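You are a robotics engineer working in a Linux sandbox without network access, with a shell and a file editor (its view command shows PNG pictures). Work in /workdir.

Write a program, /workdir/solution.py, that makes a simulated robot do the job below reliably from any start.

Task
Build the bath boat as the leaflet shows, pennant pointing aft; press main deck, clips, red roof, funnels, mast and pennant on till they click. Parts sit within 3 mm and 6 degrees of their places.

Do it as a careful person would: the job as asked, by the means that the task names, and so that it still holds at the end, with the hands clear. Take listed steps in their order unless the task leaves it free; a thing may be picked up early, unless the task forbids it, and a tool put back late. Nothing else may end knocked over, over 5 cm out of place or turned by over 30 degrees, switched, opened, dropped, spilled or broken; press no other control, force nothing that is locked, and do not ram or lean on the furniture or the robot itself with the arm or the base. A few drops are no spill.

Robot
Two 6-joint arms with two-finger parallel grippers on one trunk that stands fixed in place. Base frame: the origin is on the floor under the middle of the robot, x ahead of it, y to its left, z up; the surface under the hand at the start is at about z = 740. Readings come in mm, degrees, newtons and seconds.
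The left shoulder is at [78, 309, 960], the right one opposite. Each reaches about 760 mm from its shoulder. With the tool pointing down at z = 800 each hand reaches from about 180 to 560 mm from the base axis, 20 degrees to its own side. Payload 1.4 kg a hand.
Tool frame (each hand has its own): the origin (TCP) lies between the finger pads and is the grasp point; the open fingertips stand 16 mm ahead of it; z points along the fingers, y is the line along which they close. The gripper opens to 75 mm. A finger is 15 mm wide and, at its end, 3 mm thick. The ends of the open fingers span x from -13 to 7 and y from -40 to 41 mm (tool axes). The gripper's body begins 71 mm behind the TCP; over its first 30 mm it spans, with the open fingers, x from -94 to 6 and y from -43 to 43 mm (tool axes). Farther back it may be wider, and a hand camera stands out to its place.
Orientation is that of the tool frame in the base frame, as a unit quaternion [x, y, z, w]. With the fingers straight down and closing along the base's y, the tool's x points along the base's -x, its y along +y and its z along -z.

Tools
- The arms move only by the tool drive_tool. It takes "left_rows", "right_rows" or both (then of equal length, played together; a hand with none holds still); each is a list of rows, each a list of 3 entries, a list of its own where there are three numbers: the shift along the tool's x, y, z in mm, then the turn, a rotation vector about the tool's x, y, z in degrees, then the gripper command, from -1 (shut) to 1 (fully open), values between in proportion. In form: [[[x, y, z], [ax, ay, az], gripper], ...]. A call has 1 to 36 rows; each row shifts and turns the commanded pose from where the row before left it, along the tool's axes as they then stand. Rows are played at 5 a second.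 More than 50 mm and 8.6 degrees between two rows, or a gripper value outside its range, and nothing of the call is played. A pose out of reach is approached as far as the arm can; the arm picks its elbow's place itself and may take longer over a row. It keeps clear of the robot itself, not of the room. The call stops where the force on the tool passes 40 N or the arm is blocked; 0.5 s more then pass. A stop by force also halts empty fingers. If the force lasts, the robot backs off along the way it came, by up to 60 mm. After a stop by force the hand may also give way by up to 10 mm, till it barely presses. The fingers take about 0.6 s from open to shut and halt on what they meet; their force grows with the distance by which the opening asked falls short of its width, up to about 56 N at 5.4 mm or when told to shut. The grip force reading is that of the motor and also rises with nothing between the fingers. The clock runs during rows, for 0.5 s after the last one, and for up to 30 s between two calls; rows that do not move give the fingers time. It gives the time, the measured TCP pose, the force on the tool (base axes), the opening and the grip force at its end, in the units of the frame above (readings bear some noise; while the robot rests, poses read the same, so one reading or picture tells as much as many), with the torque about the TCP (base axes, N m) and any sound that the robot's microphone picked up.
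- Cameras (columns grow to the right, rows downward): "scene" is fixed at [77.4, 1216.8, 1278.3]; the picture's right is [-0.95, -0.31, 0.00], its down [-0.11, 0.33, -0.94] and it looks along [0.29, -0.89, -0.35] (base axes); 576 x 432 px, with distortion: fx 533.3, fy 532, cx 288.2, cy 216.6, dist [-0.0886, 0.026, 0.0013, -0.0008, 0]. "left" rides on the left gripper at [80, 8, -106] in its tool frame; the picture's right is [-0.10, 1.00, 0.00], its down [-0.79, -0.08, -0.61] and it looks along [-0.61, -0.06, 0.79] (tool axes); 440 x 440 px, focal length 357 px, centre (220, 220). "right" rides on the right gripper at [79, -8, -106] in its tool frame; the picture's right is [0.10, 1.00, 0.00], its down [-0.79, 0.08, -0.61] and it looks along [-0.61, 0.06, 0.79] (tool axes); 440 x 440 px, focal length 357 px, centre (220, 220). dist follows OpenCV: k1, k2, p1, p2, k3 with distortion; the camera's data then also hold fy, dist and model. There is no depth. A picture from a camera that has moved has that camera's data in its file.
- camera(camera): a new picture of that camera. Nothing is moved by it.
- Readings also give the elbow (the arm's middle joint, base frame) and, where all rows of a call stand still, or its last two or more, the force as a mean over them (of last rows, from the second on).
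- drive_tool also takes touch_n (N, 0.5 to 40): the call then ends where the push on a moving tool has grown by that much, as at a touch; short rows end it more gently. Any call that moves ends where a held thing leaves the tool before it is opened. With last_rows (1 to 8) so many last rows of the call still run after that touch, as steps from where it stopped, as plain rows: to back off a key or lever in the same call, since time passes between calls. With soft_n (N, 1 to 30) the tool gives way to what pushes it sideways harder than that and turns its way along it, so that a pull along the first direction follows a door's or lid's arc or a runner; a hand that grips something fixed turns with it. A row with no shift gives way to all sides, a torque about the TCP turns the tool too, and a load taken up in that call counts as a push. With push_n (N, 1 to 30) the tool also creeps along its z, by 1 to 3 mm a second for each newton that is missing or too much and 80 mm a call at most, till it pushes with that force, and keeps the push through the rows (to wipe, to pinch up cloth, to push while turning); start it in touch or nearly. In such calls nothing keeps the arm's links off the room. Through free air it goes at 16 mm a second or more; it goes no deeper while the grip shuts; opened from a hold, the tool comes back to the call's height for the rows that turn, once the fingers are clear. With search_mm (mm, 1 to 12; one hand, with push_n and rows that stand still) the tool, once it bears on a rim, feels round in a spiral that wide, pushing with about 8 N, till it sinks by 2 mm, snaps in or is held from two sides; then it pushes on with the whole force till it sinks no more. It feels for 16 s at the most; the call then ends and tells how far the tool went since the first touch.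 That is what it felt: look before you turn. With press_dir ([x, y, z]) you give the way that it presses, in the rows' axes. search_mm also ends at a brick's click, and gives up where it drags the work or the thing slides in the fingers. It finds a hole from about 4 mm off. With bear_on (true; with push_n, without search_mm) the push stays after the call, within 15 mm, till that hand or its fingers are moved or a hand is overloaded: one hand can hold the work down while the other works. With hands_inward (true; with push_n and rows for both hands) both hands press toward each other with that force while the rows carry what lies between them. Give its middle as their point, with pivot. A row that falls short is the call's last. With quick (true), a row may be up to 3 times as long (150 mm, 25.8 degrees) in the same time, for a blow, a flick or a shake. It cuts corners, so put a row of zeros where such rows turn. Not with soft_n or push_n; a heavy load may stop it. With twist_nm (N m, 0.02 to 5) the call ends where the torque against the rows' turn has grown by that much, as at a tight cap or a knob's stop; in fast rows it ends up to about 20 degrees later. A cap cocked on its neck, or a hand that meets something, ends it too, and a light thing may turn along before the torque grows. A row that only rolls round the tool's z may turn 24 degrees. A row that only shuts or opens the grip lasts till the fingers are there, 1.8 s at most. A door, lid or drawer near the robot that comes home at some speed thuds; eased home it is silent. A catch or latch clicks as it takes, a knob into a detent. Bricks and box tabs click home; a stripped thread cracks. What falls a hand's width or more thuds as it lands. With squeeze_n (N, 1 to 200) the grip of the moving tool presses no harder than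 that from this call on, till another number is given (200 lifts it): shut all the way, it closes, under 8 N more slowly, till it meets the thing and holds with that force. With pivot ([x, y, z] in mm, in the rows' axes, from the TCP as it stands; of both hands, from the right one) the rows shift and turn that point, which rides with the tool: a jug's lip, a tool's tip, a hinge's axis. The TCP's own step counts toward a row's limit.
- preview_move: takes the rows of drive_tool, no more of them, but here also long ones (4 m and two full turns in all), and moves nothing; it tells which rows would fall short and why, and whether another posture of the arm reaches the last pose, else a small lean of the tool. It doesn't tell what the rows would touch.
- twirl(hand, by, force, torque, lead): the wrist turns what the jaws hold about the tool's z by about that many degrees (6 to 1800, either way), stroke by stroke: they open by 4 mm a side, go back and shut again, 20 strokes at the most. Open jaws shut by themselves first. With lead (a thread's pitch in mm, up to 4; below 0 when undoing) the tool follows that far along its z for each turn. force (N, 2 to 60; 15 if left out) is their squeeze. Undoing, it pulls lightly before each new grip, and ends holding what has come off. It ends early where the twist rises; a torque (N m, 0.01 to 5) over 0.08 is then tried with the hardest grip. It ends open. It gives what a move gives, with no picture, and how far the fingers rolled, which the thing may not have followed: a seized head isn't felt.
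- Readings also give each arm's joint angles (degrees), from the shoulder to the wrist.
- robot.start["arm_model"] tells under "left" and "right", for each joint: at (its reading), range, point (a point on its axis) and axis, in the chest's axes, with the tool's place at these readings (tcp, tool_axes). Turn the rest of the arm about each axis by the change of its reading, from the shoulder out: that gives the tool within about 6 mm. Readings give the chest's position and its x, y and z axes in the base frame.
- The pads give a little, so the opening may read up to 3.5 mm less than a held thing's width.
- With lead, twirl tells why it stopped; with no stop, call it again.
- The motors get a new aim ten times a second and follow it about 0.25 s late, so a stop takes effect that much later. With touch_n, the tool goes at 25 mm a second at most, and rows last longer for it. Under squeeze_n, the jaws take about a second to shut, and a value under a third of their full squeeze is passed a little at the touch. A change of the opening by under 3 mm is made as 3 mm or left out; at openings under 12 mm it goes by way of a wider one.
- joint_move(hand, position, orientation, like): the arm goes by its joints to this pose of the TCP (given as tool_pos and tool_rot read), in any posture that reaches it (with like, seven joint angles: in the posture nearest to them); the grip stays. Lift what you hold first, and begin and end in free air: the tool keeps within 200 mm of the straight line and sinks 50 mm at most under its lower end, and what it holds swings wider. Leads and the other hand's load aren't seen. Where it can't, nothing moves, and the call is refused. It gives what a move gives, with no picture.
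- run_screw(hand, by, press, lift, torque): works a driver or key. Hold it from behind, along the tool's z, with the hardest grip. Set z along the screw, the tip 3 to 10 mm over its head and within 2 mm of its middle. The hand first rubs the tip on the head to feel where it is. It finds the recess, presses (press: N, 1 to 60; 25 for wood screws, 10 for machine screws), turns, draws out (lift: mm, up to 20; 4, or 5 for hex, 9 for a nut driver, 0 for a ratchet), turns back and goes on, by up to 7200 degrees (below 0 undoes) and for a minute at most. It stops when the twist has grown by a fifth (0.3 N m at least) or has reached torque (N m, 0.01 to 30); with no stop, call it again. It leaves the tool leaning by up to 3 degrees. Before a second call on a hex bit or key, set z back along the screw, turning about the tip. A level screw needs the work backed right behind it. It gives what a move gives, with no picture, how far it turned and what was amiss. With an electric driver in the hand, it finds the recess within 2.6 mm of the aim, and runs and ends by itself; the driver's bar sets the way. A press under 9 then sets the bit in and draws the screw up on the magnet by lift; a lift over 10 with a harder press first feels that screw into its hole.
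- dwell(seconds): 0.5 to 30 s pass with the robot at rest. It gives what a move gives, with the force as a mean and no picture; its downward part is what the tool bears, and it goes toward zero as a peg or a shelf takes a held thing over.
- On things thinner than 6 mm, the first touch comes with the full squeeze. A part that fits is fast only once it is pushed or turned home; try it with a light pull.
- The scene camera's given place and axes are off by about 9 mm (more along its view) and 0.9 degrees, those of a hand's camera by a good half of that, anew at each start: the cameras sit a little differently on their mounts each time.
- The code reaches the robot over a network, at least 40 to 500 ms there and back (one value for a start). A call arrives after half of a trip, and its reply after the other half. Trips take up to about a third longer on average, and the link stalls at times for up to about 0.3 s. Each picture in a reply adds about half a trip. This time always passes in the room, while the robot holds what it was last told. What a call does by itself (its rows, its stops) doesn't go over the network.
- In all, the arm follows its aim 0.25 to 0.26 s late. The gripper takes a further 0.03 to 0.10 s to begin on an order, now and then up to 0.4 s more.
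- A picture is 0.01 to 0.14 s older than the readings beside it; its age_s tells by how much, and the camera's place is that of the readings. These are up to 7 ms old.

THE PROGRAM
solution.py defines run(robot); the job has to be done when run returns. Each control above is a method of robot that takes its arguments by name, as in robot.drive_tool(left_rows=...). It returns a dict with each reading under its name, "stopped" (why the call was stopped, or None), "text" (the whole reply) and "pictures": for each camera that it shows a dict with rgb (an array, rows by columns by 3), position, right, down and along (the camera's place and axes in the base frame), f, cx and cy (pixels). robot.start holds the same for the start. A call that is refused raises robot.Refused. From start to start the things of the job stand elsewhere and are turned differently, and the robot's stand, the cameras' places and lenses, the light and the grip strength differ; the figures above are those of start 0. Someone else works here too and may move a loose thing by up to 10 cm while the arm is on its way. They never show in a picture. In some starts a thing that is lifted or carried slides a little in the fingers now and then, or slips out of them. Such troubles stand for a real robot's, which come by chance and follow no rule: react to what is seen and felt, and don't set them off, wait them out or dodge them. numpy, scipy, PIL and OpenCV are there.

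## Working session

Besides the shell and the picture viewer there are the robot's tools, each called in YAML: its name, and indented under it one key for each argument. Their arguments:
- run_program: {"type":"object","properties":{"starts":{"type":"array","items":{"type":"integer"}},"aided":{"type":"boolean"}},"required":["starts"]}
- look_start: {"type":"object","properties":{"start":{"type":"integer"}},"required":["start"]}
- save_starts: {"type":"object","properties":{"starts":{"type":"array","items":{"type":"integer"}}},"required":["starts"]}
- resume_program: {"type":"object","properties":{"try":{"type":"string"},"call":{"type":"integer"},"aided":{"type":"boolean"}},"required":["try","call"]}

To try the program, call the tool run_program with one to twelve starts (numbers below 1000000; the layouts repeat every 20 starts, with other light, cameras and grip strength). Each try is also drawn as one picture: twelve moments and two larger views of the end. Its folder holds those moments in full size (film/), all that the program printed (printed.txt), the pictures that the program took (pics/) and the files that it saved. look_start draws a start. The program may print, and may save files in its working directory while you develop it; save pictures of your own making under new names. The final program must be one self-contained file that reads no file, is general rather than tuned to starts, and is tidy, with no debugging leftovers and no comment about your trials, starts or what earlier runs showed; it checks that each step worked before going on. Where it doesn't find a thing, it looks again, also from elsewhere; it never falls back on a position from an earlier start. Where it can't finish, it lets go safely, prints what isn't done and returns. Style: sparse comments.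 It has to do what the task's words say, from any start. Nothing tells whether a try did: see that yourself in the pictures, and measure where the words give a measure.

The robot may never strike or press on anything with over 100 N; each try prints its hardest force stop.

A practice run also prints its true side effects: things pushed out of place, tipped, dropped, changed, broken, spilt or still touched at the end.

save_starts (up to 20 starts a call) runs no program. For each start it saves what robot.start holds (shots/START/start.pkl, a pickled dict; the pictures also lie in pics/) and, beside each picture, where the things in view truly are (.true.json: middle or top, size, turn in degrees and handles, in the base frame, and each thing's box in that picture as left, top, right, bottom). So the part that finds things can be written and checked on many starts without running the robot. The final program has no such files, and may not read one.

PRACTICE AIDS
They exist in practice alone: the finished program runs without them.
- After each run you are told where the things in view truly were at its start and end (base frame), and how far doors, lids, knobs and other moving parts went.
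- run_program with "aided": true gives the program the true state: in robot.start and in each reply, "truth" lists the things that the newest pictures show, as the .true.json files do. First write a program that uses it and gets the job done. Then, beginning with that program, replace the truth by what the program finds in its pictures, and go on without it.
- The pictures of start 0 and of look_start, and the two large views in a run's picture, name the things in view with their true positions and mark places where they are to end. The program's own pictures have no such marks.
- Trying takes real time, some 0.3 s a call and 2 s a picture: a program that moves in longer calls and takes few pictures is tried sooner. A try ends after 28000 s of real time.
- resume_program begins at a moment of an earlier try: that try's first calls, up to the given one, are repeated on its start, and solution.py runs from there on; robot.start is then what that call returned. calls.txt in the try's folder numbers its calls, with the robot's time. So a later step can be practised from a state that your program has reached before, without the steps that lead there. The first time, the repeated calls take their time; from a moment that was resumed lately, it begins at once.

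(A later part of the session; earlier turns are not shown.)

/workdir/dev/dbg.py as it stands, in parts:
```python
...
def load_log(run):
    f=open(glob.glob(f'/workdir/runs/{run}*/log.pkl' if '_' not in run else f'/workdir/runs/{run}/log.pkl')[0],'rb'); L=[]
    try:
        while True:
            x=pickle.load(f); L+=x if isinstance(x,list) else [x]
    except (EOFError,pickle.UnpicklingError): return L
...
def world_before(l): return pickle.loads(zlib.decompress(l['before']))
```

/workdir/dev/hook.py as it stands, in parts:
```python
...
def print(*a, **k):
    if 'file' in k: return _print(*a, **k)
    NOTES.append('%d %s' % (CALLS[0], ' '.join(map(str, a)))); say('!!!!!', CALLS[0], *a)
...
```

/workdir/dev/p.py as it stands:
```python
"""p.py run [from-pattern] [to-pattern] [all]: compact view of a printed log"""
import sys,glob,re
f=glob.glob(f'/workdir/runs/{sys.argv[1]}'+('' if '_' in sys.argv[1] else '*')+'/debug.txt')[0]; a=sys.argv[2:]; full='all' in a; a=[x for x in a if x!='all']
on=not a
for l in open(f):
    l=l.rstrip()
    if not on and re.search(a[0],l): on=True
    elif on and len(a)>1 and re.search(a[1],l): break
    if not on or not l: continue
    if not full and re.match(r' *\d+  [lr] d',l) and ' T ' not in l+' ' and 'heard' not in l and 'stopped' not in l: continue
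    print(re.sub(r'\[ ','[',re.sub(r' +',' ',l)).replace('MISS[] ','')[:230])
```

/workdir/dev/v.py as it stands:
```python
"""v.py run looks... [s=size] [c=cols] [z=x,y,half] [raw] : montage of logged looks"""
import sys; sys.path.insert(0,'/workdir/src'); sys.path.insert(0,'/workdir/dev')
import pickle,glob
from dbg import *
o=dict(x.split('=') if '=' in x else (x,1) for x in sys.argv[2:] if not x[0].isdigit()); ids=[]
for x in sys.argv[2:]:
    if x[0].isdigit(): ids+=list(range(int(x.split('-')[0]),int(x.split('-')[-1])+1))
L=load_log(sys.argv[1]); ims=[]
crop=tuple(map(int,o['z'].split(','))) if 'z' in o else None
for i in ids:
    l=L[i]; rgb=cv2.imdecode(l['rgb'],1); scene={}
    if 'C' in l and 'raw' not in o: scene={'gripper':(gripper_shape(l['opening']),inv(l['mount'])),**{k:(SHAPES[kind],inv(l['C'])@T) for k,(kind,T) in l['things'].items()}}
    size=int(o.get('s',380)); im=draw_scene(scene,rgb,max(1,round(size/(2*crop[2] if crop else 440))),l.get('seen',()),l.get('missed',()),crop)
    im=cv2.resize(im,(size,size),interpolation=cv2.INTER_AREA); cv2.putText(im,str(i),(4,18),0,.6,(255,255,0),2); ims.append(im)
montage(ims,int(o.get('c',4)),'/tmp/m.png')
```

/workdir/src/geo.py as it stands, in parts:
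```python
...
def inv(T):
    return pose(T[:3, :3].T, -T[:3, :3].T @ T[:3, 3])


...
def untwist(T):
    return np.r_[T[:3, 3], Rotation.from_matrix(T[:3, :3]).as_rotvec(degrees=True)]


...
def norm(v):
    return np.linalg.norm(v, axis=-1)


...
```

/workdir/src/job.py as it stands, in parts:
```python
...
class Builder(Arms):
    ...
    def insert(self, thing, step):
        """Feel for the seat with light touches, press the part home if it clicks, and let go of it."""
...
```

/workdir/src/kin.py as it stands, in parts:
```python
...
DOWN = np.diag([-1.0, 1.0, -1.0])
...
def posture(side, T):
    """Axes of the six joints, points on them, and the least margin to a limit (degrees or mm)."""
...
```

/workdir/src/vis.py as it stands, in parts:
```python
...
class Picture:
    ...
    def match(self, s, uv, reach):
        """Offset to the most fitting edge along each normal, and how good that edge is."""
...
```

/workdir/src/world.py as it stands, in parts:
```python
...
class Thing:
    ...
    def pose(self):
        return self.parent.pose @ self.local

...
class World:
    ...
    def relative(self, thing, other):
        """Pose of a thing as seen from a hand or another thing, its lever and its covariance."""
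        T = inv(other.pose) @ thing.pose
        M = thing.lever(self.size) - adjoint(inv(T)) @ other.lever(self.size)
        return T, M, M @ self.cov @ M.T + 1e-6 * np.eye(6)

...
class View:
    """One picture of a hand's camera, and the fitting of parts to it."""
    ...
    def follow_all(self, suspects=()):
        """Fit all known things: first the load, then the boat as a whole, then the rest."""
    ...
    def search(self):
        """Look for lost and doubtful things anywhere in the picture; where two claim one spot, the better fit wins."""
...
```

```bash
cd /workdir; export OMP_NUM_THREADS=1 OPENBLAS_NUM_THREADS=1; grep -h "grasp" runs/039_start*/debug.txt | awk '{k=$2" "$3; print}' | grep -E "life|crown|funnel|mast" | cut -c1-130 | sort | awk '{print $2,$3,$4,$5,$6,$7,$8,$9,$10,$11,$12,$13,$14,$15,$16,$17,$18,$19,$20,$21}' | grep -E "life|spin [-1-9]"; python3 dev/p.py 039_start37 '===== mast' '===== port funnel' | cut -c1-190 | head -30;  python3 dev/p.py 039_start38 '===== deck' '===== wheel' | cut -c1-190 | head -30; python3 dev/p.py 039_start42 '===== motor' 'grasp motor' | cut -c1-190 | head
```

```text
life ring 9 right yaw -30 pitch 10 -> 10 spin 0 at [ 0. 0. 2.8] cost 5.9 thing
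life ring 9 right yaw -30 pitch 10 -> 10 spin 0 at [ 0. 0. 2.8] cost 6.0 thing
life ring 9 right yaw -30 pitch 10 -> 10 spin 0 at [ 0. 0. 2.8] cost 6.0 thing
life ring 9 right yaw -30 pitch 10 -> 9 spin 0 at [ 0. 0. 2.8] cost 6.3 thing
life ring 9 right yaw -31 pitch 10 -> 10 spin 0 at [ 0. 0. 2.8] cost 5.9 thing
life ring 9 right yaw -45 pitch 15 -> 15 spin 30 at [ 0. 0. 2.8] cost 8.9 thing
life ring 9 right yaw -46 pitch 15 -> 15 spin 0 at [ 0. 0. 2.8] cost 7.2 thing
life ring 9 right yaw 75 pitch 15 -> 15 spin 0 at [ 0. 0. 2.8] cost 6.9 thing
===== mast call 498 t 653.2
 grasp mast 15 right yaw 0 pitch 15 -> 15 spin 0 at [0. 0. 32.] cost 3.8 thing [578.4 -274.4 744.5] -90.0 down [0. -0. -1.] 1.1s
 501 LOOK#145+ r funne:87 mast:53 funne:84 0.8s
 504 LOOK#147+ r funne:85 mast:76 funne:80 0.7s
!!!!! 504 Trouble: the mast is not where it was
===== mast call 504 t 663.2
 grasp mast 15 right yaw 0 pitch 14 -> 15 spin 0 at [0. 0. 15.5] cost 3.9 thing [576.5 -275. 745.3] -90.0 down [0. 0. -1.] 1.1s
 507 LOOK#149+ r mast:58 funne:70 MOVED['mast 15[8. 0.5 4.4]', 'funnel 16[22.6 4.5 0.2]'] 1.0s
!!!!! 507 Trouble: the mast is not where it was
===== mast call 507 t 666.3
 grasp mast 15 right yaw 14 pitch 21 -> 30 spin 0 at [0. 0. 32.] cost 5.9 thing [584.5 -274.5 749.8] -89.9 down [-0. 0.2 -1. ] 0.9s
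 510 LOOK#151+ r funne:92 mast:80 funne:90 MOVED['funnel 16[-22.4 -4.4 -0.2]'] 0.7s
!!!!! 510 Trouble: the mast is not where it was
===== mast call 510 t 670.0
 grasp mast 15 right yaw 15 pitch 15 -> 15 spin 0 at [0. 0. 32.] cost 4.0 thing [577.8 -275.1 746.1] -89.9 down [-0. 0. -1.] 1.3s
 512 LOOK#152 r funne:86 funne:88 mast:78 crown:91 0.3s
 514 LOOK#153 r funne:89 funne:93 mast:85 crown:67 0.3s
 517 LOOK#154 r funne:86 mast:85 funne:91 crown:69 0.3s
 521 LOOK#155 r mast:74 funne:87 funne:94 crown:70 slip[-0.6 0. -0.4 0.3 -1. -0.1] 0.4s
 523 LOOK#156 r mast:73 hull:90 deck:79 cabin:41 wheel:67 roof:65 orang:73 funne:92 funne:96 green:66 crown:95 crown:96 1.3s
 525 LOOK#157 r mast:73 hull:82 deck:78 wheel:56 roof:65 orang:71 funne:93 crown:95 rel [-0.4 -0.5 30.3 0.5 0.2 -0. ] 1.2s
 527 LOOK#158 r mast:73 hull:84 deck:79 wheel:52 roof:64 orang:72 funne:92 crown:94 rel [-0.3 0.7 15.9 0.3 -0.1 -0.2] 0.9s
 531 r d[1. 0.9 -6. ] e[0.9 1. 1.5] F[0 0 1] o10.9 T rel [-1. 1.2 5.5 0.6 0.1 -0.1]
 532 r d[0.1 -0.2 -5.7] e[1. 0.8 2.8] F[1 1 5] o10.9 T rel [-0.8 1.3 -0.2 0.6 0.1 -0.2]
 533 LOOK#159 r mast:75 hull:85 deck:78 wheel:45 roof:59 orang:73 funne:93 crown:94 rel [-0.4 1.1 0.3 0.6 0.1 -0.1] 1.7s
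 534 r d[0.1 -0.2 -0.3] e[3.2 0.9 4.3] F[-1 0 7] o10.9 T rel [-0.4 1.2 -0. 0.6 0.3 -0.1]
 535 r d[-0.3 0.3 -0.8] e[3.9 1.4 5.3] F[2 1 12] o10.9 T rel [-0.8 1. -0.8 0.7 0.5 -0.1]
 536 r d[0.3 -0.1 -0.6] e[4.9 1.8 6.6] F[-2 -1 14] o10.9 T rel [-0.6 1.2 -1.4 0.6 0.3 -0.1]
 537 r d[-0.7 0.1 -0.7] e[5.3 2.4 7.6] F[0 0 17] o10.9 T rel [-0.8 0.6 -2.1 0.7 0.4 0. ] {'heard': 'snap'}
 538 r d[1. -0. 1.5] e[1. 0. 0.4] F[-2 -1 -1] o10.9 T rel [-0.9 1.9 -0.5 1. 0.6 -0.1]
===== deck call 100 t 143.4
 grasp deck 3 left yaw 0 pitch 30 -> 30 spin 0 at [-32. 0. 8.] cost 5.6 thing [633.1 363.6 744. ] -90.5 down [0. 0. -1.] 0.0s
 102 LOOK#34 l deck:80 0.3s
 105 LOOK#35 l deck:76 0.3s
 108 LOOK#36 l deck:68 0.4s
 110 LOOK#37 l deck:69 hull:49 balla:87 motor:74 sun:78 funne:94 rel [-1.3 -3.3 42.8 -0.1 0.4 -0.8] 1.4s
 112 LOOK#38 l deck:69 hull:70 sun:61 funne:91 rel [0.6 -2.1 16.8 0.4 -0.4 0.1] 1.3s
 118 l d[6.7 -2.4 -2.9] e[6.4 -2.4 6.3] F[-3 2 13] o67.2 T rel [3.7 9.5 9.5 2.9 -0.9 0.5]
 120 LOOK#39 l deck:57 hull:84 sun:76 funne:92 MOVED['hull 0[-100.6 -15.5 -0.4]'] 1.0s
!!!!! 120 Trouble: the hull is not where it was
===== deck call 120 t 173.9
 grasp hull 0 right yaw 92 pitch 15 -> 15 spin 0 at [0. 53.8 40.3] cost 3.2 thing [261. 27.7 738.1] -88.4 down [0. 0. -1.] 0.0s
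 123 LOOK#40 r hull:66 balla:95 motor:69 MOVED['hull 0[101.9 14.2 0.4]'] 1.3s
!!!!! 123 Trouble: the hull is not where it was
===== deck call 123 t 182.8
 126 LOOK#41 l deck:68 hull:51 balla:80 motor:69 sun:77 funne:92 rel [-1.1 -4.7 43.8 -0.6 0.1 -0.4] 1.3s
 128 LOOK#42 l deck:67 hull:66 sun:67 funne:90 rel [1. -1. 14.4 0.2 -0.1 -0.1] 0.7s
 134 l d[5.8 -2.6 -2.6] e[5.5 -2.6 6.6] F[-4 4 11] o67.2 T rel [4.3 7.4 9.7 1.9 -0.9 0.4]
 136 LOOK#43 l deck:61 hull:82 funne:62 rel [-5.7 -4.9 10.5 -1.3 1.5 0.5] 1.5s
 140 l d[1.9 -1.5 -6.5] e[1.4 -1.2 1.1] F[0 0 1] o67.2 T rel [1.1 -0.7 4.6 0.2 0.1 -0.4]
 141 l d[0.3 -1.3 -3.5] e[2. -2.7 4. ] F[-2 2 9] o67.2 T rel [2.6 -0.3 1.4 0.3 -0.4 -0.5]
 142 LOOK#44 l deck:71 hull:78 funne:63 rel [0.5 -0.4 0.9 -0.2 0.1 -0.1] 0.7s
 143 l d[-1.8 0.1 -0.8] e[15.3 -14.6 10. ] F[-1 1 8] o67.2 T rel [0.4 -2.4 -0. -0.5 0.2 -0.2]
 144 l d[-0.8 0.7 -0.5] e[18.4 -18.3 12.3] F[1 -1 13] o67.2 T rel [-0.4 -3.3 -0.6 -0.6 0.3 -0.3]
 145 l d[-0.3 -0.2 -0.4] e[20.8 -21.7 14.2] F[-1 2 15] o67.2 T rel [-0.3 -3.7 -1.1 -0.7 0.5 -0.4]
 146 l d[-0.2 1. -0.7] e[23.1 -23.9 15.7] F[1 -1 19] o67.2 T rel [-1.3 -3.7 -1.7 -0.6 0.4 -0.2]
 147 l d[-0.6 0.9 -0.9] e[27.3 -25.6 17.3] F[0 1 20] o67.2 T rel [-2.3 -4.4 -2.8 -0.9 0.7 -0.2]
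 148 l d[-1.3 -0.6 -1.8] e[31.1 -28. 18. ] F[-2 3 22] o67.2 T rel [-1.7 -5.9 -4.6 -1.4 0.6 -0.3] {'heard': 'snap'}
 149 l d[6.1 -3.2 4.9] e[5.9 -2.8 3.5] F[0 -2 5] o67.2 T rel [1.9 0.7 1. -0.1 -0.3 0.1]
 150 l d[-0.5 0.4 -0.1] e F[-2 2 3] o74.9 T
===== motor call 35 t 54.8
 grasp hull 0 left yaw -5 pitch 20 -> 20 spin 0 at [-98.6 0. 33. ] cost 2.3 thing [562.5 56.5 739.9] -95.3 down [-0. 0. -1.] 0.1s
 37 LOOK#16 l hull:83 deck:91 MOVED['hull 0[-61.2 19.3 0.1]'] 0.9s
!!!!! 37 Trouble: the hull is not where it was
===== motor call 37 t 58.4
 grasp hull 0 left yaw -6 pitch 5 -> 5 spin 0 at [-98.6 0. 33. ] cost 2.3 thing [501.2 75.8 740.1] -96.0 down [-0. -0. -1.] 0.1s
 39 LOOK#17 l hull:76 deck:93 wheel:90 0.9s
 42 LOOK#18 l hull:72 deck:92 wheel:74 0.7s
 48 l d[-1.4 0.8 -0.1] e F[2 -1 -1] o22.3 T
 51 LOOK#19 l hull:72 wheel:71 0.7s
```

```bash
cd /workdir; export OMP_NUM_THREADS=1 OPENBLAS_NUM_THREADS=1; python3 dev/v.py 039_start38 38 39 40 43 s=380 c=4; cp /tmp/m.png /tmp/a.png; python3 dev/v.py 039_start37 145 147 149 151 s=380 c=4; python3 -c "
import cv2,numpy as np
cv2.imwrite('/tmp/m.png',np.vstack([cv2.imread('/tmp/a.png'),cv2.imread('/tmp/m.png')]))"; grep -E "LOOK#(14[3-9]|15[01])" runs/039_start37/debug.txt | cut -c1-200
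```

```text
 498 LOOK#143 r hull:83 deck:53 wheel:78 roof:78 green:72 blue:72 clip:75 clip:82 MISS['life ring 9']     own[ 0.7  0.  -0.9 -0.1  0.4 -0. ] 2.2s
 501 LOOK#145+ r funne:87 mast:53 funne:84 MISS[]      0.8s
 504 LOOK#147+ r funne:85 mast:76 funne:80 MISS[]      0.7s
 507 LOOK#149+ r mast:58 funne:70 MISS[]    MOVED['mast 15[ 8.   0.5  4.4]', 'funnel 16[ 22.6   4.5   0.2]']  1.0s
 510 LOOK#151+ r funne:92 mast:80 funne:90 MISS[]    MOVED['funnel 16[-22.4  -4.4  -0.2]']  0.7s
```

View /tmp/m.png

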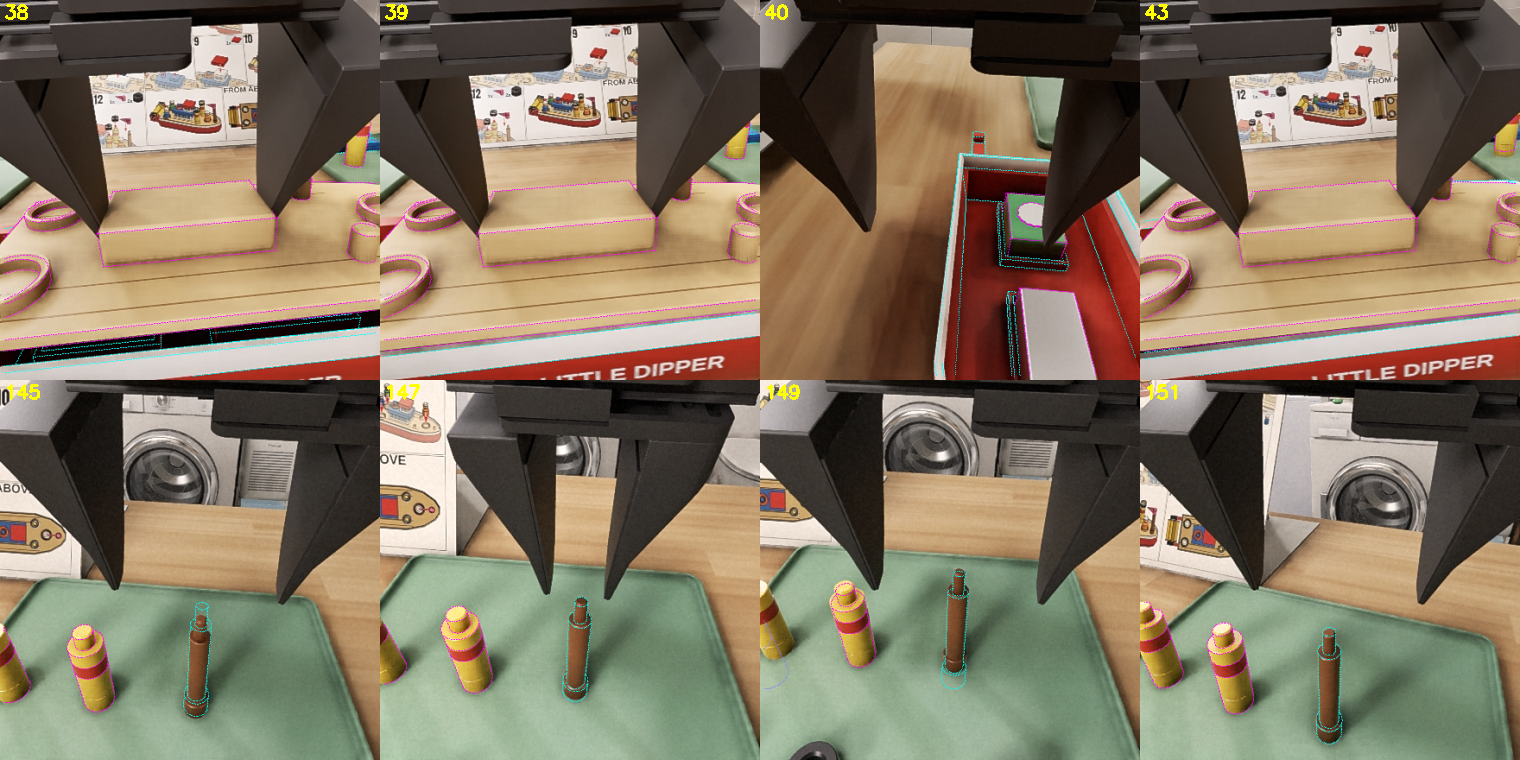

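```bash
cd /workdir; export OMP_NUM_THREADS=1 OPENBLAS_NUM_THREADS=1; cat dev/dbg.py; cat dev/r1.py | head -40
```

```text
from job import *
def campose(pic):
    R = np.c_[pic['right'], pic['down'], pic['along']]
    return pose(Rotation.from_matrix(R).as_matrix(), pic['position'])
def draw_scene(scene, rgb, sc=2, seen=(), missed=(), crop=None):
    im = cv2.resize(rgb, None, fx=sc, fy=sc, interpolation=cv2.INTER_CUBIC)
    for k, (sh, T) in scene.items():
        if k == 'gripper' and sc < 2: continue
        s = visible_edges(k, scene, np.zeros(3), 1.5/sc, 1.0)
        q = np.clip(np.round((project(apply(T, s['P']))+.5)*sc-.5).astype(int), 0, 440*sc-1)
        dark = COLOURS[sh.colours[0]] in ('finger','red','pink','black','brown','blue','orange')
        im[q[:,1], q[:,0]] = (255,0,0) if k in missed and not dark else (255,255,0) if k in missed else ((0,255,255) if dark else (255,0,255)) if k in seen else (128,128,255)
    im = im[::-1, ::-1]
    if crop: x,y,h = crop; x=int(np.clip(x,h,440-h)); y=int(np.clip(y,h,440-h)); im = im[(y-h)*sc:(y+h)*sc, (x-h)*sc:(x+h)*sc]
    return np.ascontiguousarray(im)
def draw(v, rgb, sc=2, crop=None):
    return draw_scene(v.scene(), rgb, sc, [t.key for t in v.seen], [t.key for t in v.missed], crop)
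def montage(ims, cols, out, size=None):
    if size: ims = [cv2.resize(np.ascontiguousarray(i), (size,size), interpolation=cv2.INTER_AREA if i.shape[0]>size else cv2.INTER_LINEAR) for i in ims]
    h = max(i.shape[0] for i in ims); w = max(i.shape[1] for i in ims)
    W = np.zeros((h*((len(ims)+cols-1)//cols), w*min(cols,len(ims)), 3), np.uint8)
    for k, i in enumerate(ims): W[k//cols*h:k//cols*h+i.shape[0], k%cols*w:k%cols*w+i.shape[1]] = i
    cv2.imwrite(out, W[..., ::-1])

import pickle,glob,zlib,sys,types
def load_log(run):
    f=open(glob.glob(f'/workdir/runs/{run}*/log.pkl' if '_' not in run else f'/workdir/runs/{run}/log.pkl')[0],'rb'); L=[]
    try:
        while True:
            x=pickle.load(f); L+=x if isinstance(x,list) else [x]
    except (EOFError,pickle.UnpicklingError): return L
import world as _w
import job as _w
sys.modules["solmod"]=_w
Thing.__setstate__=lambda s,d: s.__dict__.update(d,shape=SHAPES[d['kind']])
def world_before(l): return pickle.loads(zlib.decompress(l['before']))
import sys,pickle,glob; sys.path.insert(0,'/workdir/src')
from geo import *
np.set_printoptions(precision=1,suppress=True,linewidth=200,sign=' ',floatmode='fixed')
rec=pickle.load(open(glob.glob(f'/workdir/runs/{sys.argv[1]}*/rec.pkl')[0],'rb'))
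c=np.zeros(3);T0=rec[0]['T'];q0=np.array(rec[0]['q'])
for r in rec:
    c+=np.sum([x[:3] for x in r['rows']],0)
    print('%-7s'%r['tag'],c,r['T'][:3,3]-T0[:3,3],'err',r['T'][:3,3]-T0[:3,3]-c,np.delete(np.array(r['q'])-q0,2),np.array(r['F']).round().astype(int),'%.1f'%r['t'],r['stopped'] or '')
```

```bash
cd /workdir; export OMP_NUM_THREADS=1 OPENBLAS_NUM_THREADS=1; cat > dev/rep.py <<'E'
"""rep.py RUN id [suspect keys...]: replay one picture, printing each fit"""
import sys; sys.path.insert(0,'/workdir/src'); sys.path.insert(0,'/workdir/dev')
from dbg import *
np.set_printoptions(precision=1,suppress=True,linewidth=200)
L=load_log(sys.argv[1])
_f=View.follow
def follow(self,thing,*a,**k):
    p0=thing.pose; h0=self.hand.pose; T0=self.world.relative(thing,self.hand)
    f=_f(self,thing,*a,**k)
    print('   %-16s score %.2f pts %d strain %.1f merit %.2f'%(thing.key,f.score,f.points,f.strain,f.merit),'trust %.2f'%thing.trust,'moved',(thing.pose-p0)[:3,3],'hand',untwist(inv(h0)@self.hand.pose),'sd',np.sqrt(np.diag(T0[2])),'MISS' if thing in self.missed else '')
    return f
View.follow=follow
for i in map(int,sys.argv[2].split(',')):
    l=L[i]; w=world_before(l); h=w.hands[l['side']]; print('look',i,l['call'],l.get('suspects'))
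    v=View(w,h,cv2.imdecode(l['rgb'],1))
    v.follow_all([t for t in w.things if t.key in sys.argv[3:]])
E
python3 dev/rep.py 039_start37 143 'blue sailor 14' | cut -c1-190; python3 dev/rep.py 039_start37 144,145,146,147,148,149 'mast 15'| cut -c1-190
```

```text
look 143 498 ['blue sailor 14']
   hull 0           score 0.59 pts 751 strain 2.0 merit 0.59 trust 0.94 moved [ 0.1 -0.1  0.2] hand [ 0.8  0.1  1.6 -0.1  0.2  0. ] sd [2.1 2.1 1.2 0.2 0.2 1. ] 
   hull 0           score 0.84 pts 202 strain 0.3 merit 0.83 trust 0.94 moved [-0.2 -0.2  0. ] hand [ 0.1  0.   0.2 -0.   0.  -0. ] sd [0.5 0.4 0.4 0.1 0.1 0.2] 
   deck 3           score 0.54 pts 136 strain 0.1 merit 0.54 trust 0.53 moved [-0.  -0.1 -0. ] hand [ 0.  0.  0. -0.  0.  0.] sd [0.3 0.2 0.3 0.1 0.1 0.1] 
   sun deck 8       score 0.31 pts 117 strain 0.2 merit 0.31 trust 0.53 moved [0. 0. 0.] hand [0. 0. 0. 0. 0. 0.] sd [0.3 0.2 0.3 0.2 0.2 0.2] 
   cabin 7          score 0.00 pts 0 strain 0.0 merit 0.00 trust 0.64 moved [0. 0. 0.] hand [0. 0. 0. 0. 0. 0.] sd [0.2 0.2 0.3 0.2 0.2 0.2] 
   wheel 4          score 0.78 pts 202 strain 0.5 merit 0.78 trust 0.67 moved [-0.   0.1 -0. ] hand [-0.1 -0.  -0.1 -0.  -0.   0. ] sd [0.3 0.2 0.3 0.1 6.1 0.1] 
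   roof 11          score 0.78 pts 65 strain 0.1 merit 0.78 trust 0.77 moved [ 0.1  0.1 -0. ] hand [-0. -0. -0.  0. -0. -0.] sd [0.3 0.2 0.3 0.2 0.2 0.2] 
   motor 1          score 0.00 pts 0 strain 0.0 merit 0.00 trust 0.78 moved [0. 0. 0.] hand [0. 0. 0. 0. 0. 0.] sd [0.2 0.3 0.3 0.3 0.3 0.2] 
   life ring 9      score 0.21 pts 281 strain 0.0 merit 0.21 trust 0.65 moved [0. 0. 0.] hand [0. 0. 0. 0. 0. 0.] sd [0.2 0.2 0.3 0.3 0.3 1. ] MISS
   wheelhouse 10    score 0.00 pts 0 strain 0.0 merit 0.00 trust 0.88 moved [0. 0. 0.] hand [0. 0. 0. 0. 0. 0.] sd [0.2 0.2 0.3 0.2 0.2 0.2] 
   green sailor 13  score 0.73 pts 210 strain 0.0 merit 0.73 trust 0.69 moved [-0.  0. -0.] hand [-0. -0.  0.  0. -0.  0.] sd [0.3 0.3 0.4 0.3 0.3 1. ] 
   blue sailor 14   score 0.72 pts 217 strain 2.1 merit 0.71 trust 0.68 moved [ 0.  -0.7 -0.9] hand [ 0.  0. -0. -0.  0. -0.] sd [0.7 0.7 1.  0.7 0.7 1. ] 
   clip 6           score 0.76 pts 54 strain 0.0 merit 0.76 trust 0.80 moved [ 0. -0.  0.] hand [ 0.  0.  0. -0.  0. -0.] sd [0.2 0.2 0.2 0.4 0.3 0.3] 
   clip 5           score 0.83 pts 67 strain 0.2 merit 0.82 trust 0.86 moved [0.1 0.  0. ] hand [ 0. -0. -0.  0.  0. -0.] sd [0.3 0.2 0.3 0.6 0.4 0.3] 
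look 144 500 None
   funnel 16        score 0.12 pts 211 strain 0.5 merit 0.11 trust 0.90 moved [0. 0. 0.] hand [0. 0. 0. 0. 0. 0.] sd [ 1.5  1.7  1.6  0.3  0.2 30.1] MISS
   mast 15          score 0.61 pts 158 strain 2.8 merit 0.60 trust 0.94 moved [8.6 0.9 4.7] hand [ 0.5 -0.1  0.4  0.   0.1 -0. ] sd [ 1.5  1.7  1.6  0.3  0.2 30. ] 
   funnel 17        score 0.14 pts 62 strain 0.0 merit 0.14 trust 0.94 moved [0. 0. 0.] hand [0. 0. 0. 0. 0. 0.] sd [ 1.5  1.7  1.6  0.3  0.2 30.1] 
look 145 501 ['mast 15']
   funnel 16        score 0.88 pts 211 strain 0.9 merit 0.87 trust 0.90 moved [ 0.1 -0.  -0. ] hand [ 0.1  0.9 -0.4 -0.   0.  -0.1] sd [ 1.5  1.7  1.5  0.3  0.2 30.1] 
   mast 15          score 0.54 pts 157 strain 5.0 merit 0.52 trust 0.94 moved [-8.5 -1.6 -2.4] hand [-0.  0.  0.  0. -0. -0.] sd [ 1.5  2.7  2.8  1.8  0.7 32.4] 
   funnel 17        score 0.85 pts 68 strain 0.3 merit 0.85 trust 0.94 moved [ 0.1 -0.1 -0. ] hand [ 0.   0.1 -0.2 -0.  -0.  -0. ] sd [ 0.7  0.7  0.7  0.2  0.2 30.1] 
look 146 503 None
   funnel 16        score 0.08 pts 212 strain 0.8 merit 0.08 trust 0.89 moved [0. 0. 0.] hand [0. 0. 0. 0. 0. 0.] sd [ 1.4  1.4  1.4  0.3  0.2 30.1] MISS
   mast 15          score 0.70 pts 144 strain 4.7 merit 0.65 trust 0.90 moved [-11.7  -1.9  -7.8] hand [-0.4  0.1 -0.4 -0.  -0.1  0. ] sd [ 2.4  2.9  3.4  1.8  1.1 32.9] 
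   funnel 17        score 0.07 pts 50 strain 0.0 merit 0.07 trust 0.90 moved [0. 0. 0.] hand [0. 0. 0. 0. 0. 0.] sd [ 1.4  1.4  1.5  0.3  0.2 30.1] 
look 147 504 ['mast 15']
   funnel 16        score 0.86 pts 211 strain 6.3 merit 0.83 trust 0.89 moved [-0.1  0.   0. ] hand [-2.5  0.3 -2.  -0.  -0.5  0.1] sd [ 1.4  1.4  1.4  0.3  0.2 30.1] 
   mast 15          score 0.77 pts 153 strain 5.9 merit 0.75 trust 0.90 moved [7.2 1.1 4.3] hand [-0.  0.  0. -0.  0.  0.] sd [ 0.8  1.4  3.2  0.7  0.3 35. ] 
   funnel 17        score 0.81 pts 49 strain 0.9 merit 0.80 trust 0.90 moved [0.  0.2 0. ] hand [-0.  -0.1  0.1  0.   0.   0. ] sd [ 0.6  0.6  0.7  0.2  0.2 30.1] 
look 148 506 None
   funnel 16        score 0.08 pts 209 strain 1.0 merit 0.08 trust 0.87 moved [0. 0. 0.] hand [0. 0. 0. 0. 0. 0.] sd [ 1.4  1.4  1.5  0.3  0.2 30.1] MISS
   mast 15          score 0.24 pts 152 strain 0.7 merit 0.24 trust 0.86 moved [0. 0. 0.] hand [0. 0. 0. 0. 0. 0.] sd [ 1.4  1.8  2.7  0.8  0.3 35.5] MISS
   funnel 17        score 0.06 pts 39 strain 0.0 merit 0.06 trust 0.86 moved [0. 0. 0.] hand [0. 0. 0. 0. 0. 0.] sd [ 1.4  1.5  1.5  0.3  0.2 30.1] 
look 149 507 ['mast 15']
   funnel 16        score 0.11 pts 210 strain 1.1 merit 0.11 trust 0.87 moved [0. 0. 0.] hand [0. 0. 0. 0. 0. 0.] sd [ 1.4  1.4  1.5  0.3  0.2 30.1] MISS
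   mast 15          score 0.59 pts 158 strain 2.9 merit 0.58 trust 0.86 moved [8.8 0.5 5.5] hand [ 0.4 -0.   0.3  0.   0.1 -0. ] sd [ 1.5  1.8  2.7  0.8  0.3 35.5] 
   funnel 17        score 0.15 pts 59 strain 0.0 merit 0.15 trust 0.86 moved [0. 0. 0.] hand [0. 0. 0. 0. 0. 0.] sd [ 1.4  1.5  1.5  0.3  0.2 30.1] 
```

```bash
cd /workdir; export OMP_NUM_THREADS=1 OPENBLAS_NUM_THREADS=1; python3 dev/p.py 039_start37 '===== mast' 'LOOK#153' all | cut -c1-150 | grep -v grasp; sed -n 497,514p runs/039_start37/calls.txt | cut -c1-150; ls runs/039_start37/pics | sed -n '285,300p'; python3 - <<'E'
import sys; sys.path.insert(0,'/workdir/src'); sys.path.insert(0,'/workdir/dev')
from dbg import *
np.set_printoptions(precision=1,suppress=True,linewidth=200)
L=load_log('039_start37')
for i in range(143,154):
    w=world_before(L[i]); h=w.hands[L[i]['side']]; print(i,L[i]['call'],h.read[:3,3],untwist(h.read@pose(DOWN))[3:], 'margin %.1f'%posture(h.side,h.read)[2])
E
python3 dev/v.py 039_start37 144-151 s=300 c=4 raw
```

```text
===== mast call 498 t 653.2
 499 r d[251.6 -388.2 -9.4] e[4.4 2.5 6.7] F[-8 0 -1] o74.9
 501 LOOK#145+ r funne:87 mast:53 funne:84 0.8s
 502 r d[-0.6 -1.8 -13.4] e[-3.4 1.4 7.6] F[3 0 -2] o25.1 {'right hand out of reach, approached as far as the arm can': "row 1 (row 1: the arm can't t
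 504 LOOK#147+ r funne:85 mast:76 funne:80 0.7s
!!!!! 504 Trouble: the mast is not where it was
===== mast call 504 t 663.2
 505 r d[-0.1 -1.2 12.3] e[5.8 0.9 6.4] F[-10 -1 -1] o74.9
 507 LOOK#149+ r mast:58 funne:70 MOVED['mast 15[8. 0.5 4.4]', 'funnel 16[22.6 4.5 0.2]'] 1.0s
!!!!! 507 Trouble: the mast is not where it was
===== mast call 507 t 666.3
 508 r d[12.3 -2.7 6.4] e[-0.6 -1.4 -1.2] F[-5 0 -1] o74.9
 510 LOOK#151+ r funne:92 mast:80 funne:90 MOVED['funnel 16[-22.4 -4.4 -0.2]'] 0.7s
!!!!! 510 Trouble: the mast is not where it was
===== mast call 510 t 670.0
 511 r d[-9.6 0.9 -1.9] e[0.1 0.5 3.6] F[8 2 1] o74.9
 512 LOOK#152 r funne:86 funne:88 mast:78 crown:91 0.3s
 513 r d[-2.1 -1. -25.9] e[-1. -1.9 -1.4] F[-6 -1 -1] o25.4
497 653.2 s drive_tool
498 653.3 s camera
499 660.9 s drive_tool
500 661.0 s camera
501 661.6 s camera
502 663.2 s drive_tool
503 663.3 s camera
504 663.8 s camera
505 666.3 s drive_tool
506 666.4 s camera
507 666.9 s camera
508 670.0 s drive_tool
509 670.1 s camera
510 670.5 s camera
511 673.2 s drive_tool
512 673.3 s camera
513 674.9 s drive_tool
514 675.0 s camera
531_right.json
531_right.png
534_right.json
534_right.png
536_right.json
536_right.png
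542_right.json
542_right.png
548_right.json
548_right.png
550_right.json
550_right.png
551_right.json
551_right.png
553_right.json
553_right.png
143 498 [329.1 105.  873.6] [ 4.1 -7.9 77.5] margin 16.9
144 500 [ 570.5 -270.9  858.4] [ -1.9 -12.8   0.8] margin 14.3
145 501 [ 569.8 -271.4  858.5] [ -1.9 -12.6   0.8] margin 14.2
146 503 [ 568.9 -272.5  846.4] [-2.2 -8.3  0.9] margin 0.4
147 504 [ 568.2 -272.5  845.1] [-2.2 -8.   0.9] margin 0.2
148 506 [ 569.5 -273.9  857.5] [ -1.9 -12.6   0.6] margin 14.9
149 507 [ 564.8 -273.8  853.6] [ -1.9 -11.3   0.6] margin 14.9
150 509 [ 577.2 -276.4  857.5] [  3.  -16.4  14.3] margin 23.4
151 510 [ 577.3 -276.5  857.8] [  3.  -16.5  14.3] margin 23.3
152 512 [ 567.3 -275.1  857. ] [  0.9 -11.2  15.7] margin 12.2
153 514 [ 565.1 -276.6  832.8] [  0.2 -10.2  15.7] margin 16.5
```

View /tmp/m.png

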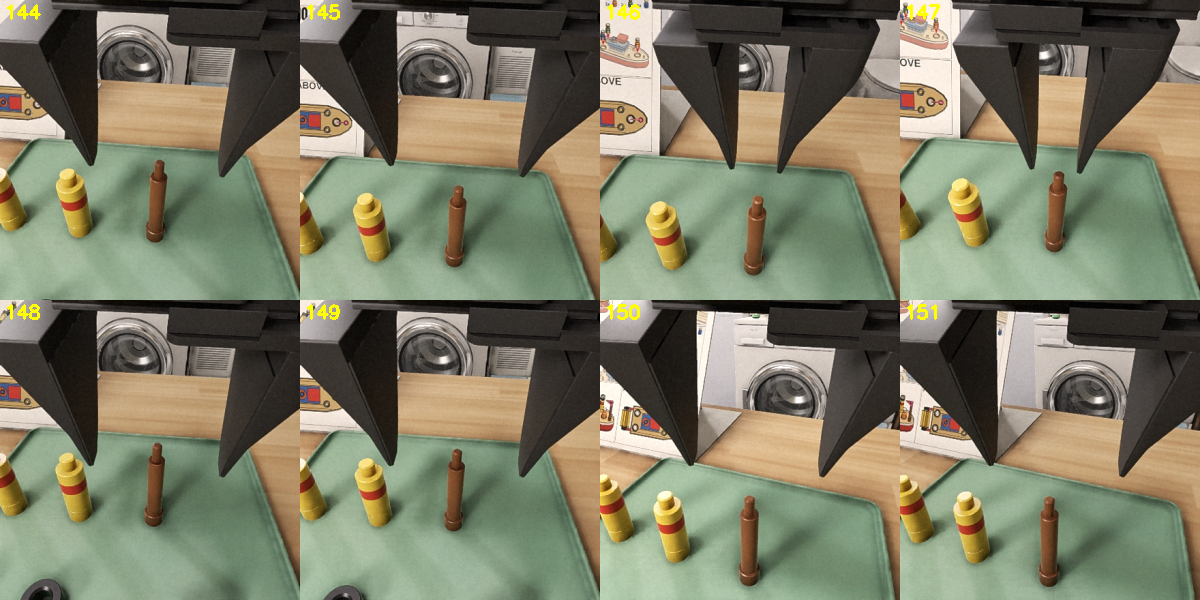

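```bash
cd /workdir; export OMP_NUM_THREADS=1 OPENBLAS_NUM_THREADS=1; grep -h "^ 502 " runs/039_start37/debug.txt | cut -c60-400; python3 - <<'E'
import re,glob,numpy as np
for f in sorted(glob.glob('/workdir/runs/03[049]_*/debug.txt')):
    step='';out=[];es=[];plus=0
    for l in open(f):
        if l.startswith('====='): step=l[6:].split(' call')[0]
        if re.search(r'LOOK#\d+\+',l): plus+=1; out.append('+%s'%l.split()[0])
        m=re.match(r' *(\d+)  ([lr]) d\[(.*?)\] e\[(.*?)\] F\[(.*?)\] o\S+ (T?)',l)
        if m and not m[6]:
            e=np.linalg.norm(np.array(m[4].split(),float)); F=np.array(m[5].split(),float); es.append(e)
            if e>4.5 and F[2]<5: out.append('%s%s:%s:%.0f'%(m[1],m[2],step[:6],e))
    print(f.split('/')[-2],'p50/p95 %.1f %.1f'%(np.median(es),np.percentile(es,95)),' '.join(out)[:330])
E
```

```text
o25.1    {'right hand out of reach, approached as far as the arm can': "row 1 (row 1: the arm can't take that pose from this posture; short by 10.0 mm and 3.0 degrees)"}
030_start18 p50/p95 1.6 4.3 197l:port c:6 205r:port c:7 217r:starbo:5 269l:sun de:5 270r:sun de:5 279r:sun de:6 364r:roof:5 426r:green :5 428r:green :5 569r:pennan:5 639r:starbo:5 665l:starbo:5 667l:starbo:7
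030_start19 p50/p95 1.3 3.3 +20 +23 101l:deck:5 188l:port c:5 290r:sun de:9
030_start20 p50/p95 1.2 3.4 41l:motor:7 43l:motor:6 93l:deck:5 227l:starbo:7 246r:cabin:6 256l:cabin:5
030_start21 p50/p95 1.3 3.5 42l:motor:5 44l:motor:5 105l:deck:64 115l:deck:5 538r:starbo:5
030_start22 p50/p95 1.3 3.0 41l:motor:5 96l:deck:5 180l:port c:5 193r:starbo:5 263r:sun de:5
030_start23 p50/p95 1.4 3.7 43l:motor:7 195r:port c:5 374r:roof:5 741l:starbo:5
030_start36 p50/p95 1.6 4.6 18r::6 27l::5 29l::5 31l::6 45l:motor:5 79l:ballas:5 106l:ballas:5 173l:port c:5 183r:port c:5 231r:starbo:6 270r:cabin:5 309r:sun de:8 315r:sun de:12 317r:sun de:7 360r:wheelh:5 371r:wheelh:6 537r:blue s:5 604r:port f:5 680r:pennan:5 748l:starbo:5 751r:starbo:6
030_start52 p50/p95 1.3 3.3 102l:deck:5 206r:starbo:5 263r:sun de:5 271r:sun de:5 483r:green :5
034_start44 p50/p95 1.5 4.1 31l::5 35l:motor:5 94l:deck:5 107l:deck:5 119l:deck:6 206l:port c:6 220r:starbo:6 257l:cabin:6 267l:cabin:5 375r:roof:6 429r:green :5 567r:starbo:9 716l:starbo:5
034_start45 p50/p95 1.6 4.0 55l:motor:5 70l:ballas:5 98l:deck:8 198r:starbo:5 352r:roof:6 372r:orange:5 415r:green :5 454r:blue s:7 465r:blue s:5 496r:blue s:5 528r:port f:6 540r:port f:5 648r:pennan:5
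034_start46 p50/p95 1.4 3.6 205r:starbo:5 258r:sun de:5 267r:sun de:7 344r:roof:5 405r:green :5 421r:green :5 +457 584r:pennan:5 664r:starbo:6
034_start47 p50/p95 1.6 4.1 22r::5 24r::5 99l:deck:5 106l:deck:5 140l:wheel:5 197l:port c:5 240r:cabin:5 334r:wheelh:5 361r:roof:6 388r:orange:6 399r:orange:5 452r:blue s:6 587l:starbo:6 642r:port c:6
034_start48 p50/p95 1.7 4.3 18r::6 22r::5 27l::6 57l:motor:5 111l:deck:5 129l:wheel:5 165r:port c:7 217l:starbo:5 +260 264l:cabin:5 319r:life r:5 325r:life r:5 367r:roof:5 378r:roof:6 630r:pennan:6 736l:starbo:5 737r:starbo:5
034_start49 p50/p95 1.2 3.3 29l::5 44l:motor:5 46l:motor:5 77l:ballas:5 117l:deck:7 222r:starbo:7 267l:cabin:354 877r:cabin:5 972r:cabin:5 975r:cabin:7 977r:cabin:9
034_start50 p50/p95 1.2 3.0 102l:deck:5 222l:starbo:5 264r:sun de:5
034_start51 p50/p95 1.3 3.5 41l:motor:6 43l:motor:5 +76 100l:deck:5 109l:deck:5 164r:port c:5 264l:sun de:5 273r:sun de:5 569r:starbo:5 577r:starbo:5 689r:starbo:5
039_start37 p50/p95 1.3 4.0 +22 +32 105l:deck:6 191l:port c:5 206r:starbo:6 283r:sun de:5 309r:life r:5 +313 322r:life r:461 324r:life r:461 341r:wheelh:6 343r:wheelh:5 +345 368r:roof:8 370r:roof:8 +372 380r:roof:7 442r:green :5 499r:mast:8 +501 502r:mast:8 +504 505r:mast:9 +507 +510
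039_start38 p50/p95 1.3 3.1 44l:motor:7 216l:port c:5 314r:sun de:5 422l:roof:5 528r:mast:6
039_start39 p50/p95 1.6 4.0 98l:deck:6 258l:cabin:7 260l:cabin:6 273r:sun de:6 282r:sun de:5 468r:blue s:5 705r:starbo:7
039_start40 p50/p95 1.4 3.9 +24 43l:motor:6 45l:motor:6 108l:deck:5 209r:starbo:5 262r:sun de:5 271r:sun de:5 +293 +297 346r:roof:5 428r:blue s:5 458r:mast:5
039_start41 p50/p95 1.4 3.2 99l:deck:5 179l:port c:5 193r:starbo:5 262r:sun de:5
039_start42 p50/p95 1.2 3.0 +33 102l:deck:5
039_start43 p50/p95 1.3 3.0 212r:starbo:5 277r:sun de:5 +621 652r:starbo:5
039_start53 p50/p95 1.3 3.3 189l:port c:5 204r:starbo:5 262r:sun de:5 272r:sun de:6 344r:roof:5
```

```bash
cd /workdir; export OMP_NUM_THREADS=1 OPENBLAS_NUM_THREADS=1; python3 dev/p.py 039_start37 '===== life' '===== orange' all | cut -c1-210 | grep -v " T " | head -70
```

```text
===== life ring call 308 t 376.7
 grasp life ring 9 right yaw 75 pitch 15 -> 15 spin 0 at [0. 0. 2.8] cost 6.9 thing [576.9 -339.5 744.7] -90.0 down [-0. 0. -1.] 4.8s
 309 r d[224.6 -378.6 -17. ] e[0.1 0.7 -5.3] F[9 -1 0] o74.9
 310 LOOK#88 r hull:91 roof:88 wheel:93 life:86 mast:88 funne:89 penna:91 funne:85 green:75 crown:94 0.5s
 311 r d[-0.6 2.7 -45.5] e[-2.7 1.5 -0.7] F[8 -2 -1] o46.9
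 313 LOOK#90+ r hull:90 roof:61 wheel:85 life:87 mast:65 penna:82 funne:91 funne:89 green:61 crown:90 1.6s
 314 r d[8.1 0.6 -16.4] e[1.9 0.9 1.5] F[-6 1 1] o46.9
 315 r d[-1.2 0.1 -26.3] e[1.5 0.9 0.6] F[-7 0 1] o46.9
 316 LOOK#91 r roof:64 wheel:87 mast:84 life:86 funne:96 penna:87 crown:94 0.4s
 317 r d[0.2 0. -0.2] e[0.7 0.4 1. ] F[-6 0 1] o46.9
 318 r d[-0.2 -0.5 -0.2] e[0.4 -0.1 0.9] F[-6 1 1] o46.9
 319 r d[-0.3 0. -0.8] e F[0 0 2] o30.4
 320 r d[0.4 -0.3 30. ] e[0. 0.1 0.3] F[6 0 -1] o30.4
 321 LOOK#92 r life:71 hull:90 roof:73 wheel:89 mast:62 penna:89 crown:92 green:61 crown:81 0.6s
 322 r d[-1.4 -0.6 24.6] e[215.7 -402.8 -59.4] F[-2 0 1] o30.4 {'right hand out of reach, approached as far as the arm can': 'row 1 (row 1: joint 4 at its end (1 is at the shoulder); short by 3.0 mm and 0.0 deg
 323 r d[0.4 -0.1 -0.3] e F[-2 0 1] o30.4
 324 r d[-1.3 0.2 10.1] e[214.9 -404.1 -51.8] F[-3 0 2] o30.4 {'right hand out of reach, approached as far as the arm can': 'row 1 (row 1: joint 4 at its end (1 is at the shoulder); short by 19.0 mm and 0.0 deg
 325 r d[0.5 -0.1 1. ] e F[-2 0 1] o30.4
 326 r d[-222.5 418.6 53.2] e[-0.9 0.9 1.4] F[6 6 0] o30.4 rel [-0.9 -1.1 48.3 -0.5 0.1 0.1]
 327 LOOK#93 r life:72 hull:83 deck:63 sun:82 wheel:75 clip:86 rel [-2.1 -1.4 46.4 -1.5 -0. 0.7] 1.0s
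 328 r d[0.5 -1.7 -28.3] e[-1.1 0.1 0.3] F[2 2 0] o30.4 rel [-0.4 -0.8 18.1 -0.2 0.2 0.1]
 329 LOOK#94 r life:64 hull:80 deck:60 sun:68 wheel:67 clip:87 clip:82 rel [1.4 -1.1 17.8 -0.1 0.3 -0.1] 1.5s
 330 r d[1.1 1.6 -1.6] e[0.3 0.4 0.9] F[-3 -4 0] o30.4 rel [-0.1 0.1 16.2 -0.2 0.3 -0.1]
 331 r d[0.4 0. -0.7] e[0.3 0.1 0.6] F[0 0 1] o30.4 rel [-0.1 0.5 15.5 0. 0.4 -0.1]
 332 r d[-0.3 -0.3 -1.7] e[-0.1 -0.3 -0.8] F[1 1 1] o30.4 rel [0.2 0.2 13.8 0. 0.2 -0.1]
 335 LOOK#95 r life:72 hull:82 deck:61 sun:55 wheel:69 clip:79 clip:86 rel [0.6 -0.2 -0.4 -0. 0.6 -0.1] 2.7s
 337 r d[0.5 -0.4 0.3] e F[-3 -4 -1] o46.2 T
 338 r d[0.5 0.4 44.1] e[0.1 0.4 -1. ] F[5 6 0] o46.2
 339 r d[-0.3 -1. -7.2] e[0.8 -0.5 1.9] F[2 2 1] o74.9
 340 LOOK#96 r hull:81 deck:69 sun:76 wheel:74 life:78 clip:86 clip:86 own[0.4 0.1 -0.5 -0.4 0.1 -0. ] 0.9s
 PLACED life ring [0.4 0.1 -0.5 -0.4 0.1 -0. ] click False hull [358.4 44.6 740.8] -88.1
===== wheelhouse call 340 t 423.4
 grasp wheelhouse 10 right yaw 0 pitch 30 -> 30 spin 0 at [0. 0. 12.] cost 6.4 thing [653. -263.7 744.1] -89.7 down [0. -0. -1.] 0.1s
 341 r d[291.9 -335.1 -10.9] e[3. 1.6 4.7] F[9 1 -1] o74.9
 342 LOOK#97 r wheel:95 roof:94 0.3s
 343 r d[-4.2 -0.3 -46.6] e[-3.6 -0.5 -3.1] F[-4 0 -2] o50.2
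 345 LOOK#99+ r mast:77 roof:92 wheel:90 funne:66 1.0s
 346 r d[3.1 -1.4 -22.7] e[-0.5 0.5 0. ] F[3 0 0] o50.2
 347 r d[1.3 -0.4 -22.7] e[0.8 -0.8 1.9] F[-2 0 1] o50.2
 348 LOOK#100 r mast:80 wheel:91 roof:86 0.4s
 349 r d[-2.5 -1.1 -2.2] e[0.3 -0.6 -0.7] F[8 2 -2] o50.2
 350 r d[-0.4 0.9 0.5] e[-0.5 0.1 -0.5] F[9 1 -1] o50.2
 351 r d[-0.2 -0.2 -0.3] e F[-2 0 0] o34.6
 352 r d[-0.8 0.2 27.6] e[-0.7 0.4 -2.1] F[-1 0 -2] o34.6
 353 LOOK#101 r wheel:82 mast:76 roof:93 funne:45 0.3s
 354 r d[-297.7 301.3 89.3] e[-0.9 1.5 -0.2] F[2 4 -1] o34.6 rel [-2.2 -1. 44.6 0.1 0.2 0.3]
 355 LOOK#102 r wheel:90 hull:89 deck:78 sun:79 cabin:85 wheel:49 life:70 funne:93 clip:81 rel [-1.5 -3.5 44. 0.5 -0. 0.5] 0.9s
 356 r d[6.1 -1.4 -28.3] e[1.1 -0. 1.2] F[1 1 2] o34.6 rel [0.3 2.3 15.6 0.3 -0.1 -0.4]
 357 LOOK#103 r wheel:89 hull:88 deck:79 cabin:89 sun:71 life:58 funne:94 clip:80 rel [0.5 1. 15.9 0.2 -0.1 -0.2] 0.9s
 358 r d[-1.4 0.2 -3. ] e[-1. -0.1 -0. ] F[3 3 0] o34.6 rel [0.3 -0.5 12.9 0. -0.1 -0.1]
 359 r d[0.6 0.2 -1.2] e[0.1 -0. -0.4] F[1 1 0] o34.6 rel [0.2 0. 11.6 0. -0.3 -0.1]
 362 LOOK#104 r wheel:84 hull:84 deck:78 cabin:86 sun:78 life:58 funne:94 clip:71 rel [-0.5 1.8 -0.6 0.2 -0. -0.2] 0.8s
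 364 r d[-0.1 0.2 0. ] e F[0 0 1] o49.8 T
 365 r d[0.3 0.6 44.6] e[0.4 0.3 -0.1] F[0 0 -1] o49.8
 366 r d[-3.2 -2.4 -8.5] e[0.1 -0.1 1.1] F[3 5 1] o74.6
 367 LOOK#105 r hull:86 deck:77 cabin:67 sun:42 wheel:89 wheel:54 funne:95 clip:80 MISS['life ring 9'] own[-1.6 0.7 0.5 0.3 -0.2 -0.1] 2.3s
 PLACED wheelhouse [-1.6 0.7 0.5 0.3 -0.2 -0.1] click False hull [360. 46.5 740.7] -88.5
===== roof call 367 t 457.4
 grasp roof 11 right yaw 0 pitch 30 -> 31 spin 0 at [0. 0. 3.5] cost 8.5 thing [653.3 -338.7 744.1] -89.5 down [0. -0. -1.] 0.1s
 368 r d[290.8 -372.1 -27.7] e[-2.9 0. -7.5] F[10 -1 0] o74.6
 369 LOOK#106 r roof:48 MOVED['roof 11[-1.8 1.4 -8.3]'] 0.4s
 370 r d[4.3 1.6 -46.9] e[4.8 0.1 6.3] F[-9 0 0] o56.8
 372 LOOK#108+ r roof:88 0.6s
 373 r d[-2.6 -2.2 -16.7] e[-2. -0.5 -0.5] F[0 0 1] o56.8
 374 r d[1.2 0.6 -24.3] e[-0.2 0.1 1.2] F[-9 1 4] o56.8
 375 LOOK#109 r roof:73 0.2s
 376 r d[-0.1 -0.7 -0.3] e[-0. 0.8 0.6] F[-6 1 6] o56.8
 377 r d[-0. -0.5 0. ] e[-0. 0.6 0.7] F[-2 1 6] o56.8
 378 r d[-0. -0.6 0.5] e[-0. 0.3 1. ] F[5 2 7] o56.8
 379 r d[0.8 -1. -0.3] e F[1 1 6] o41.6
```

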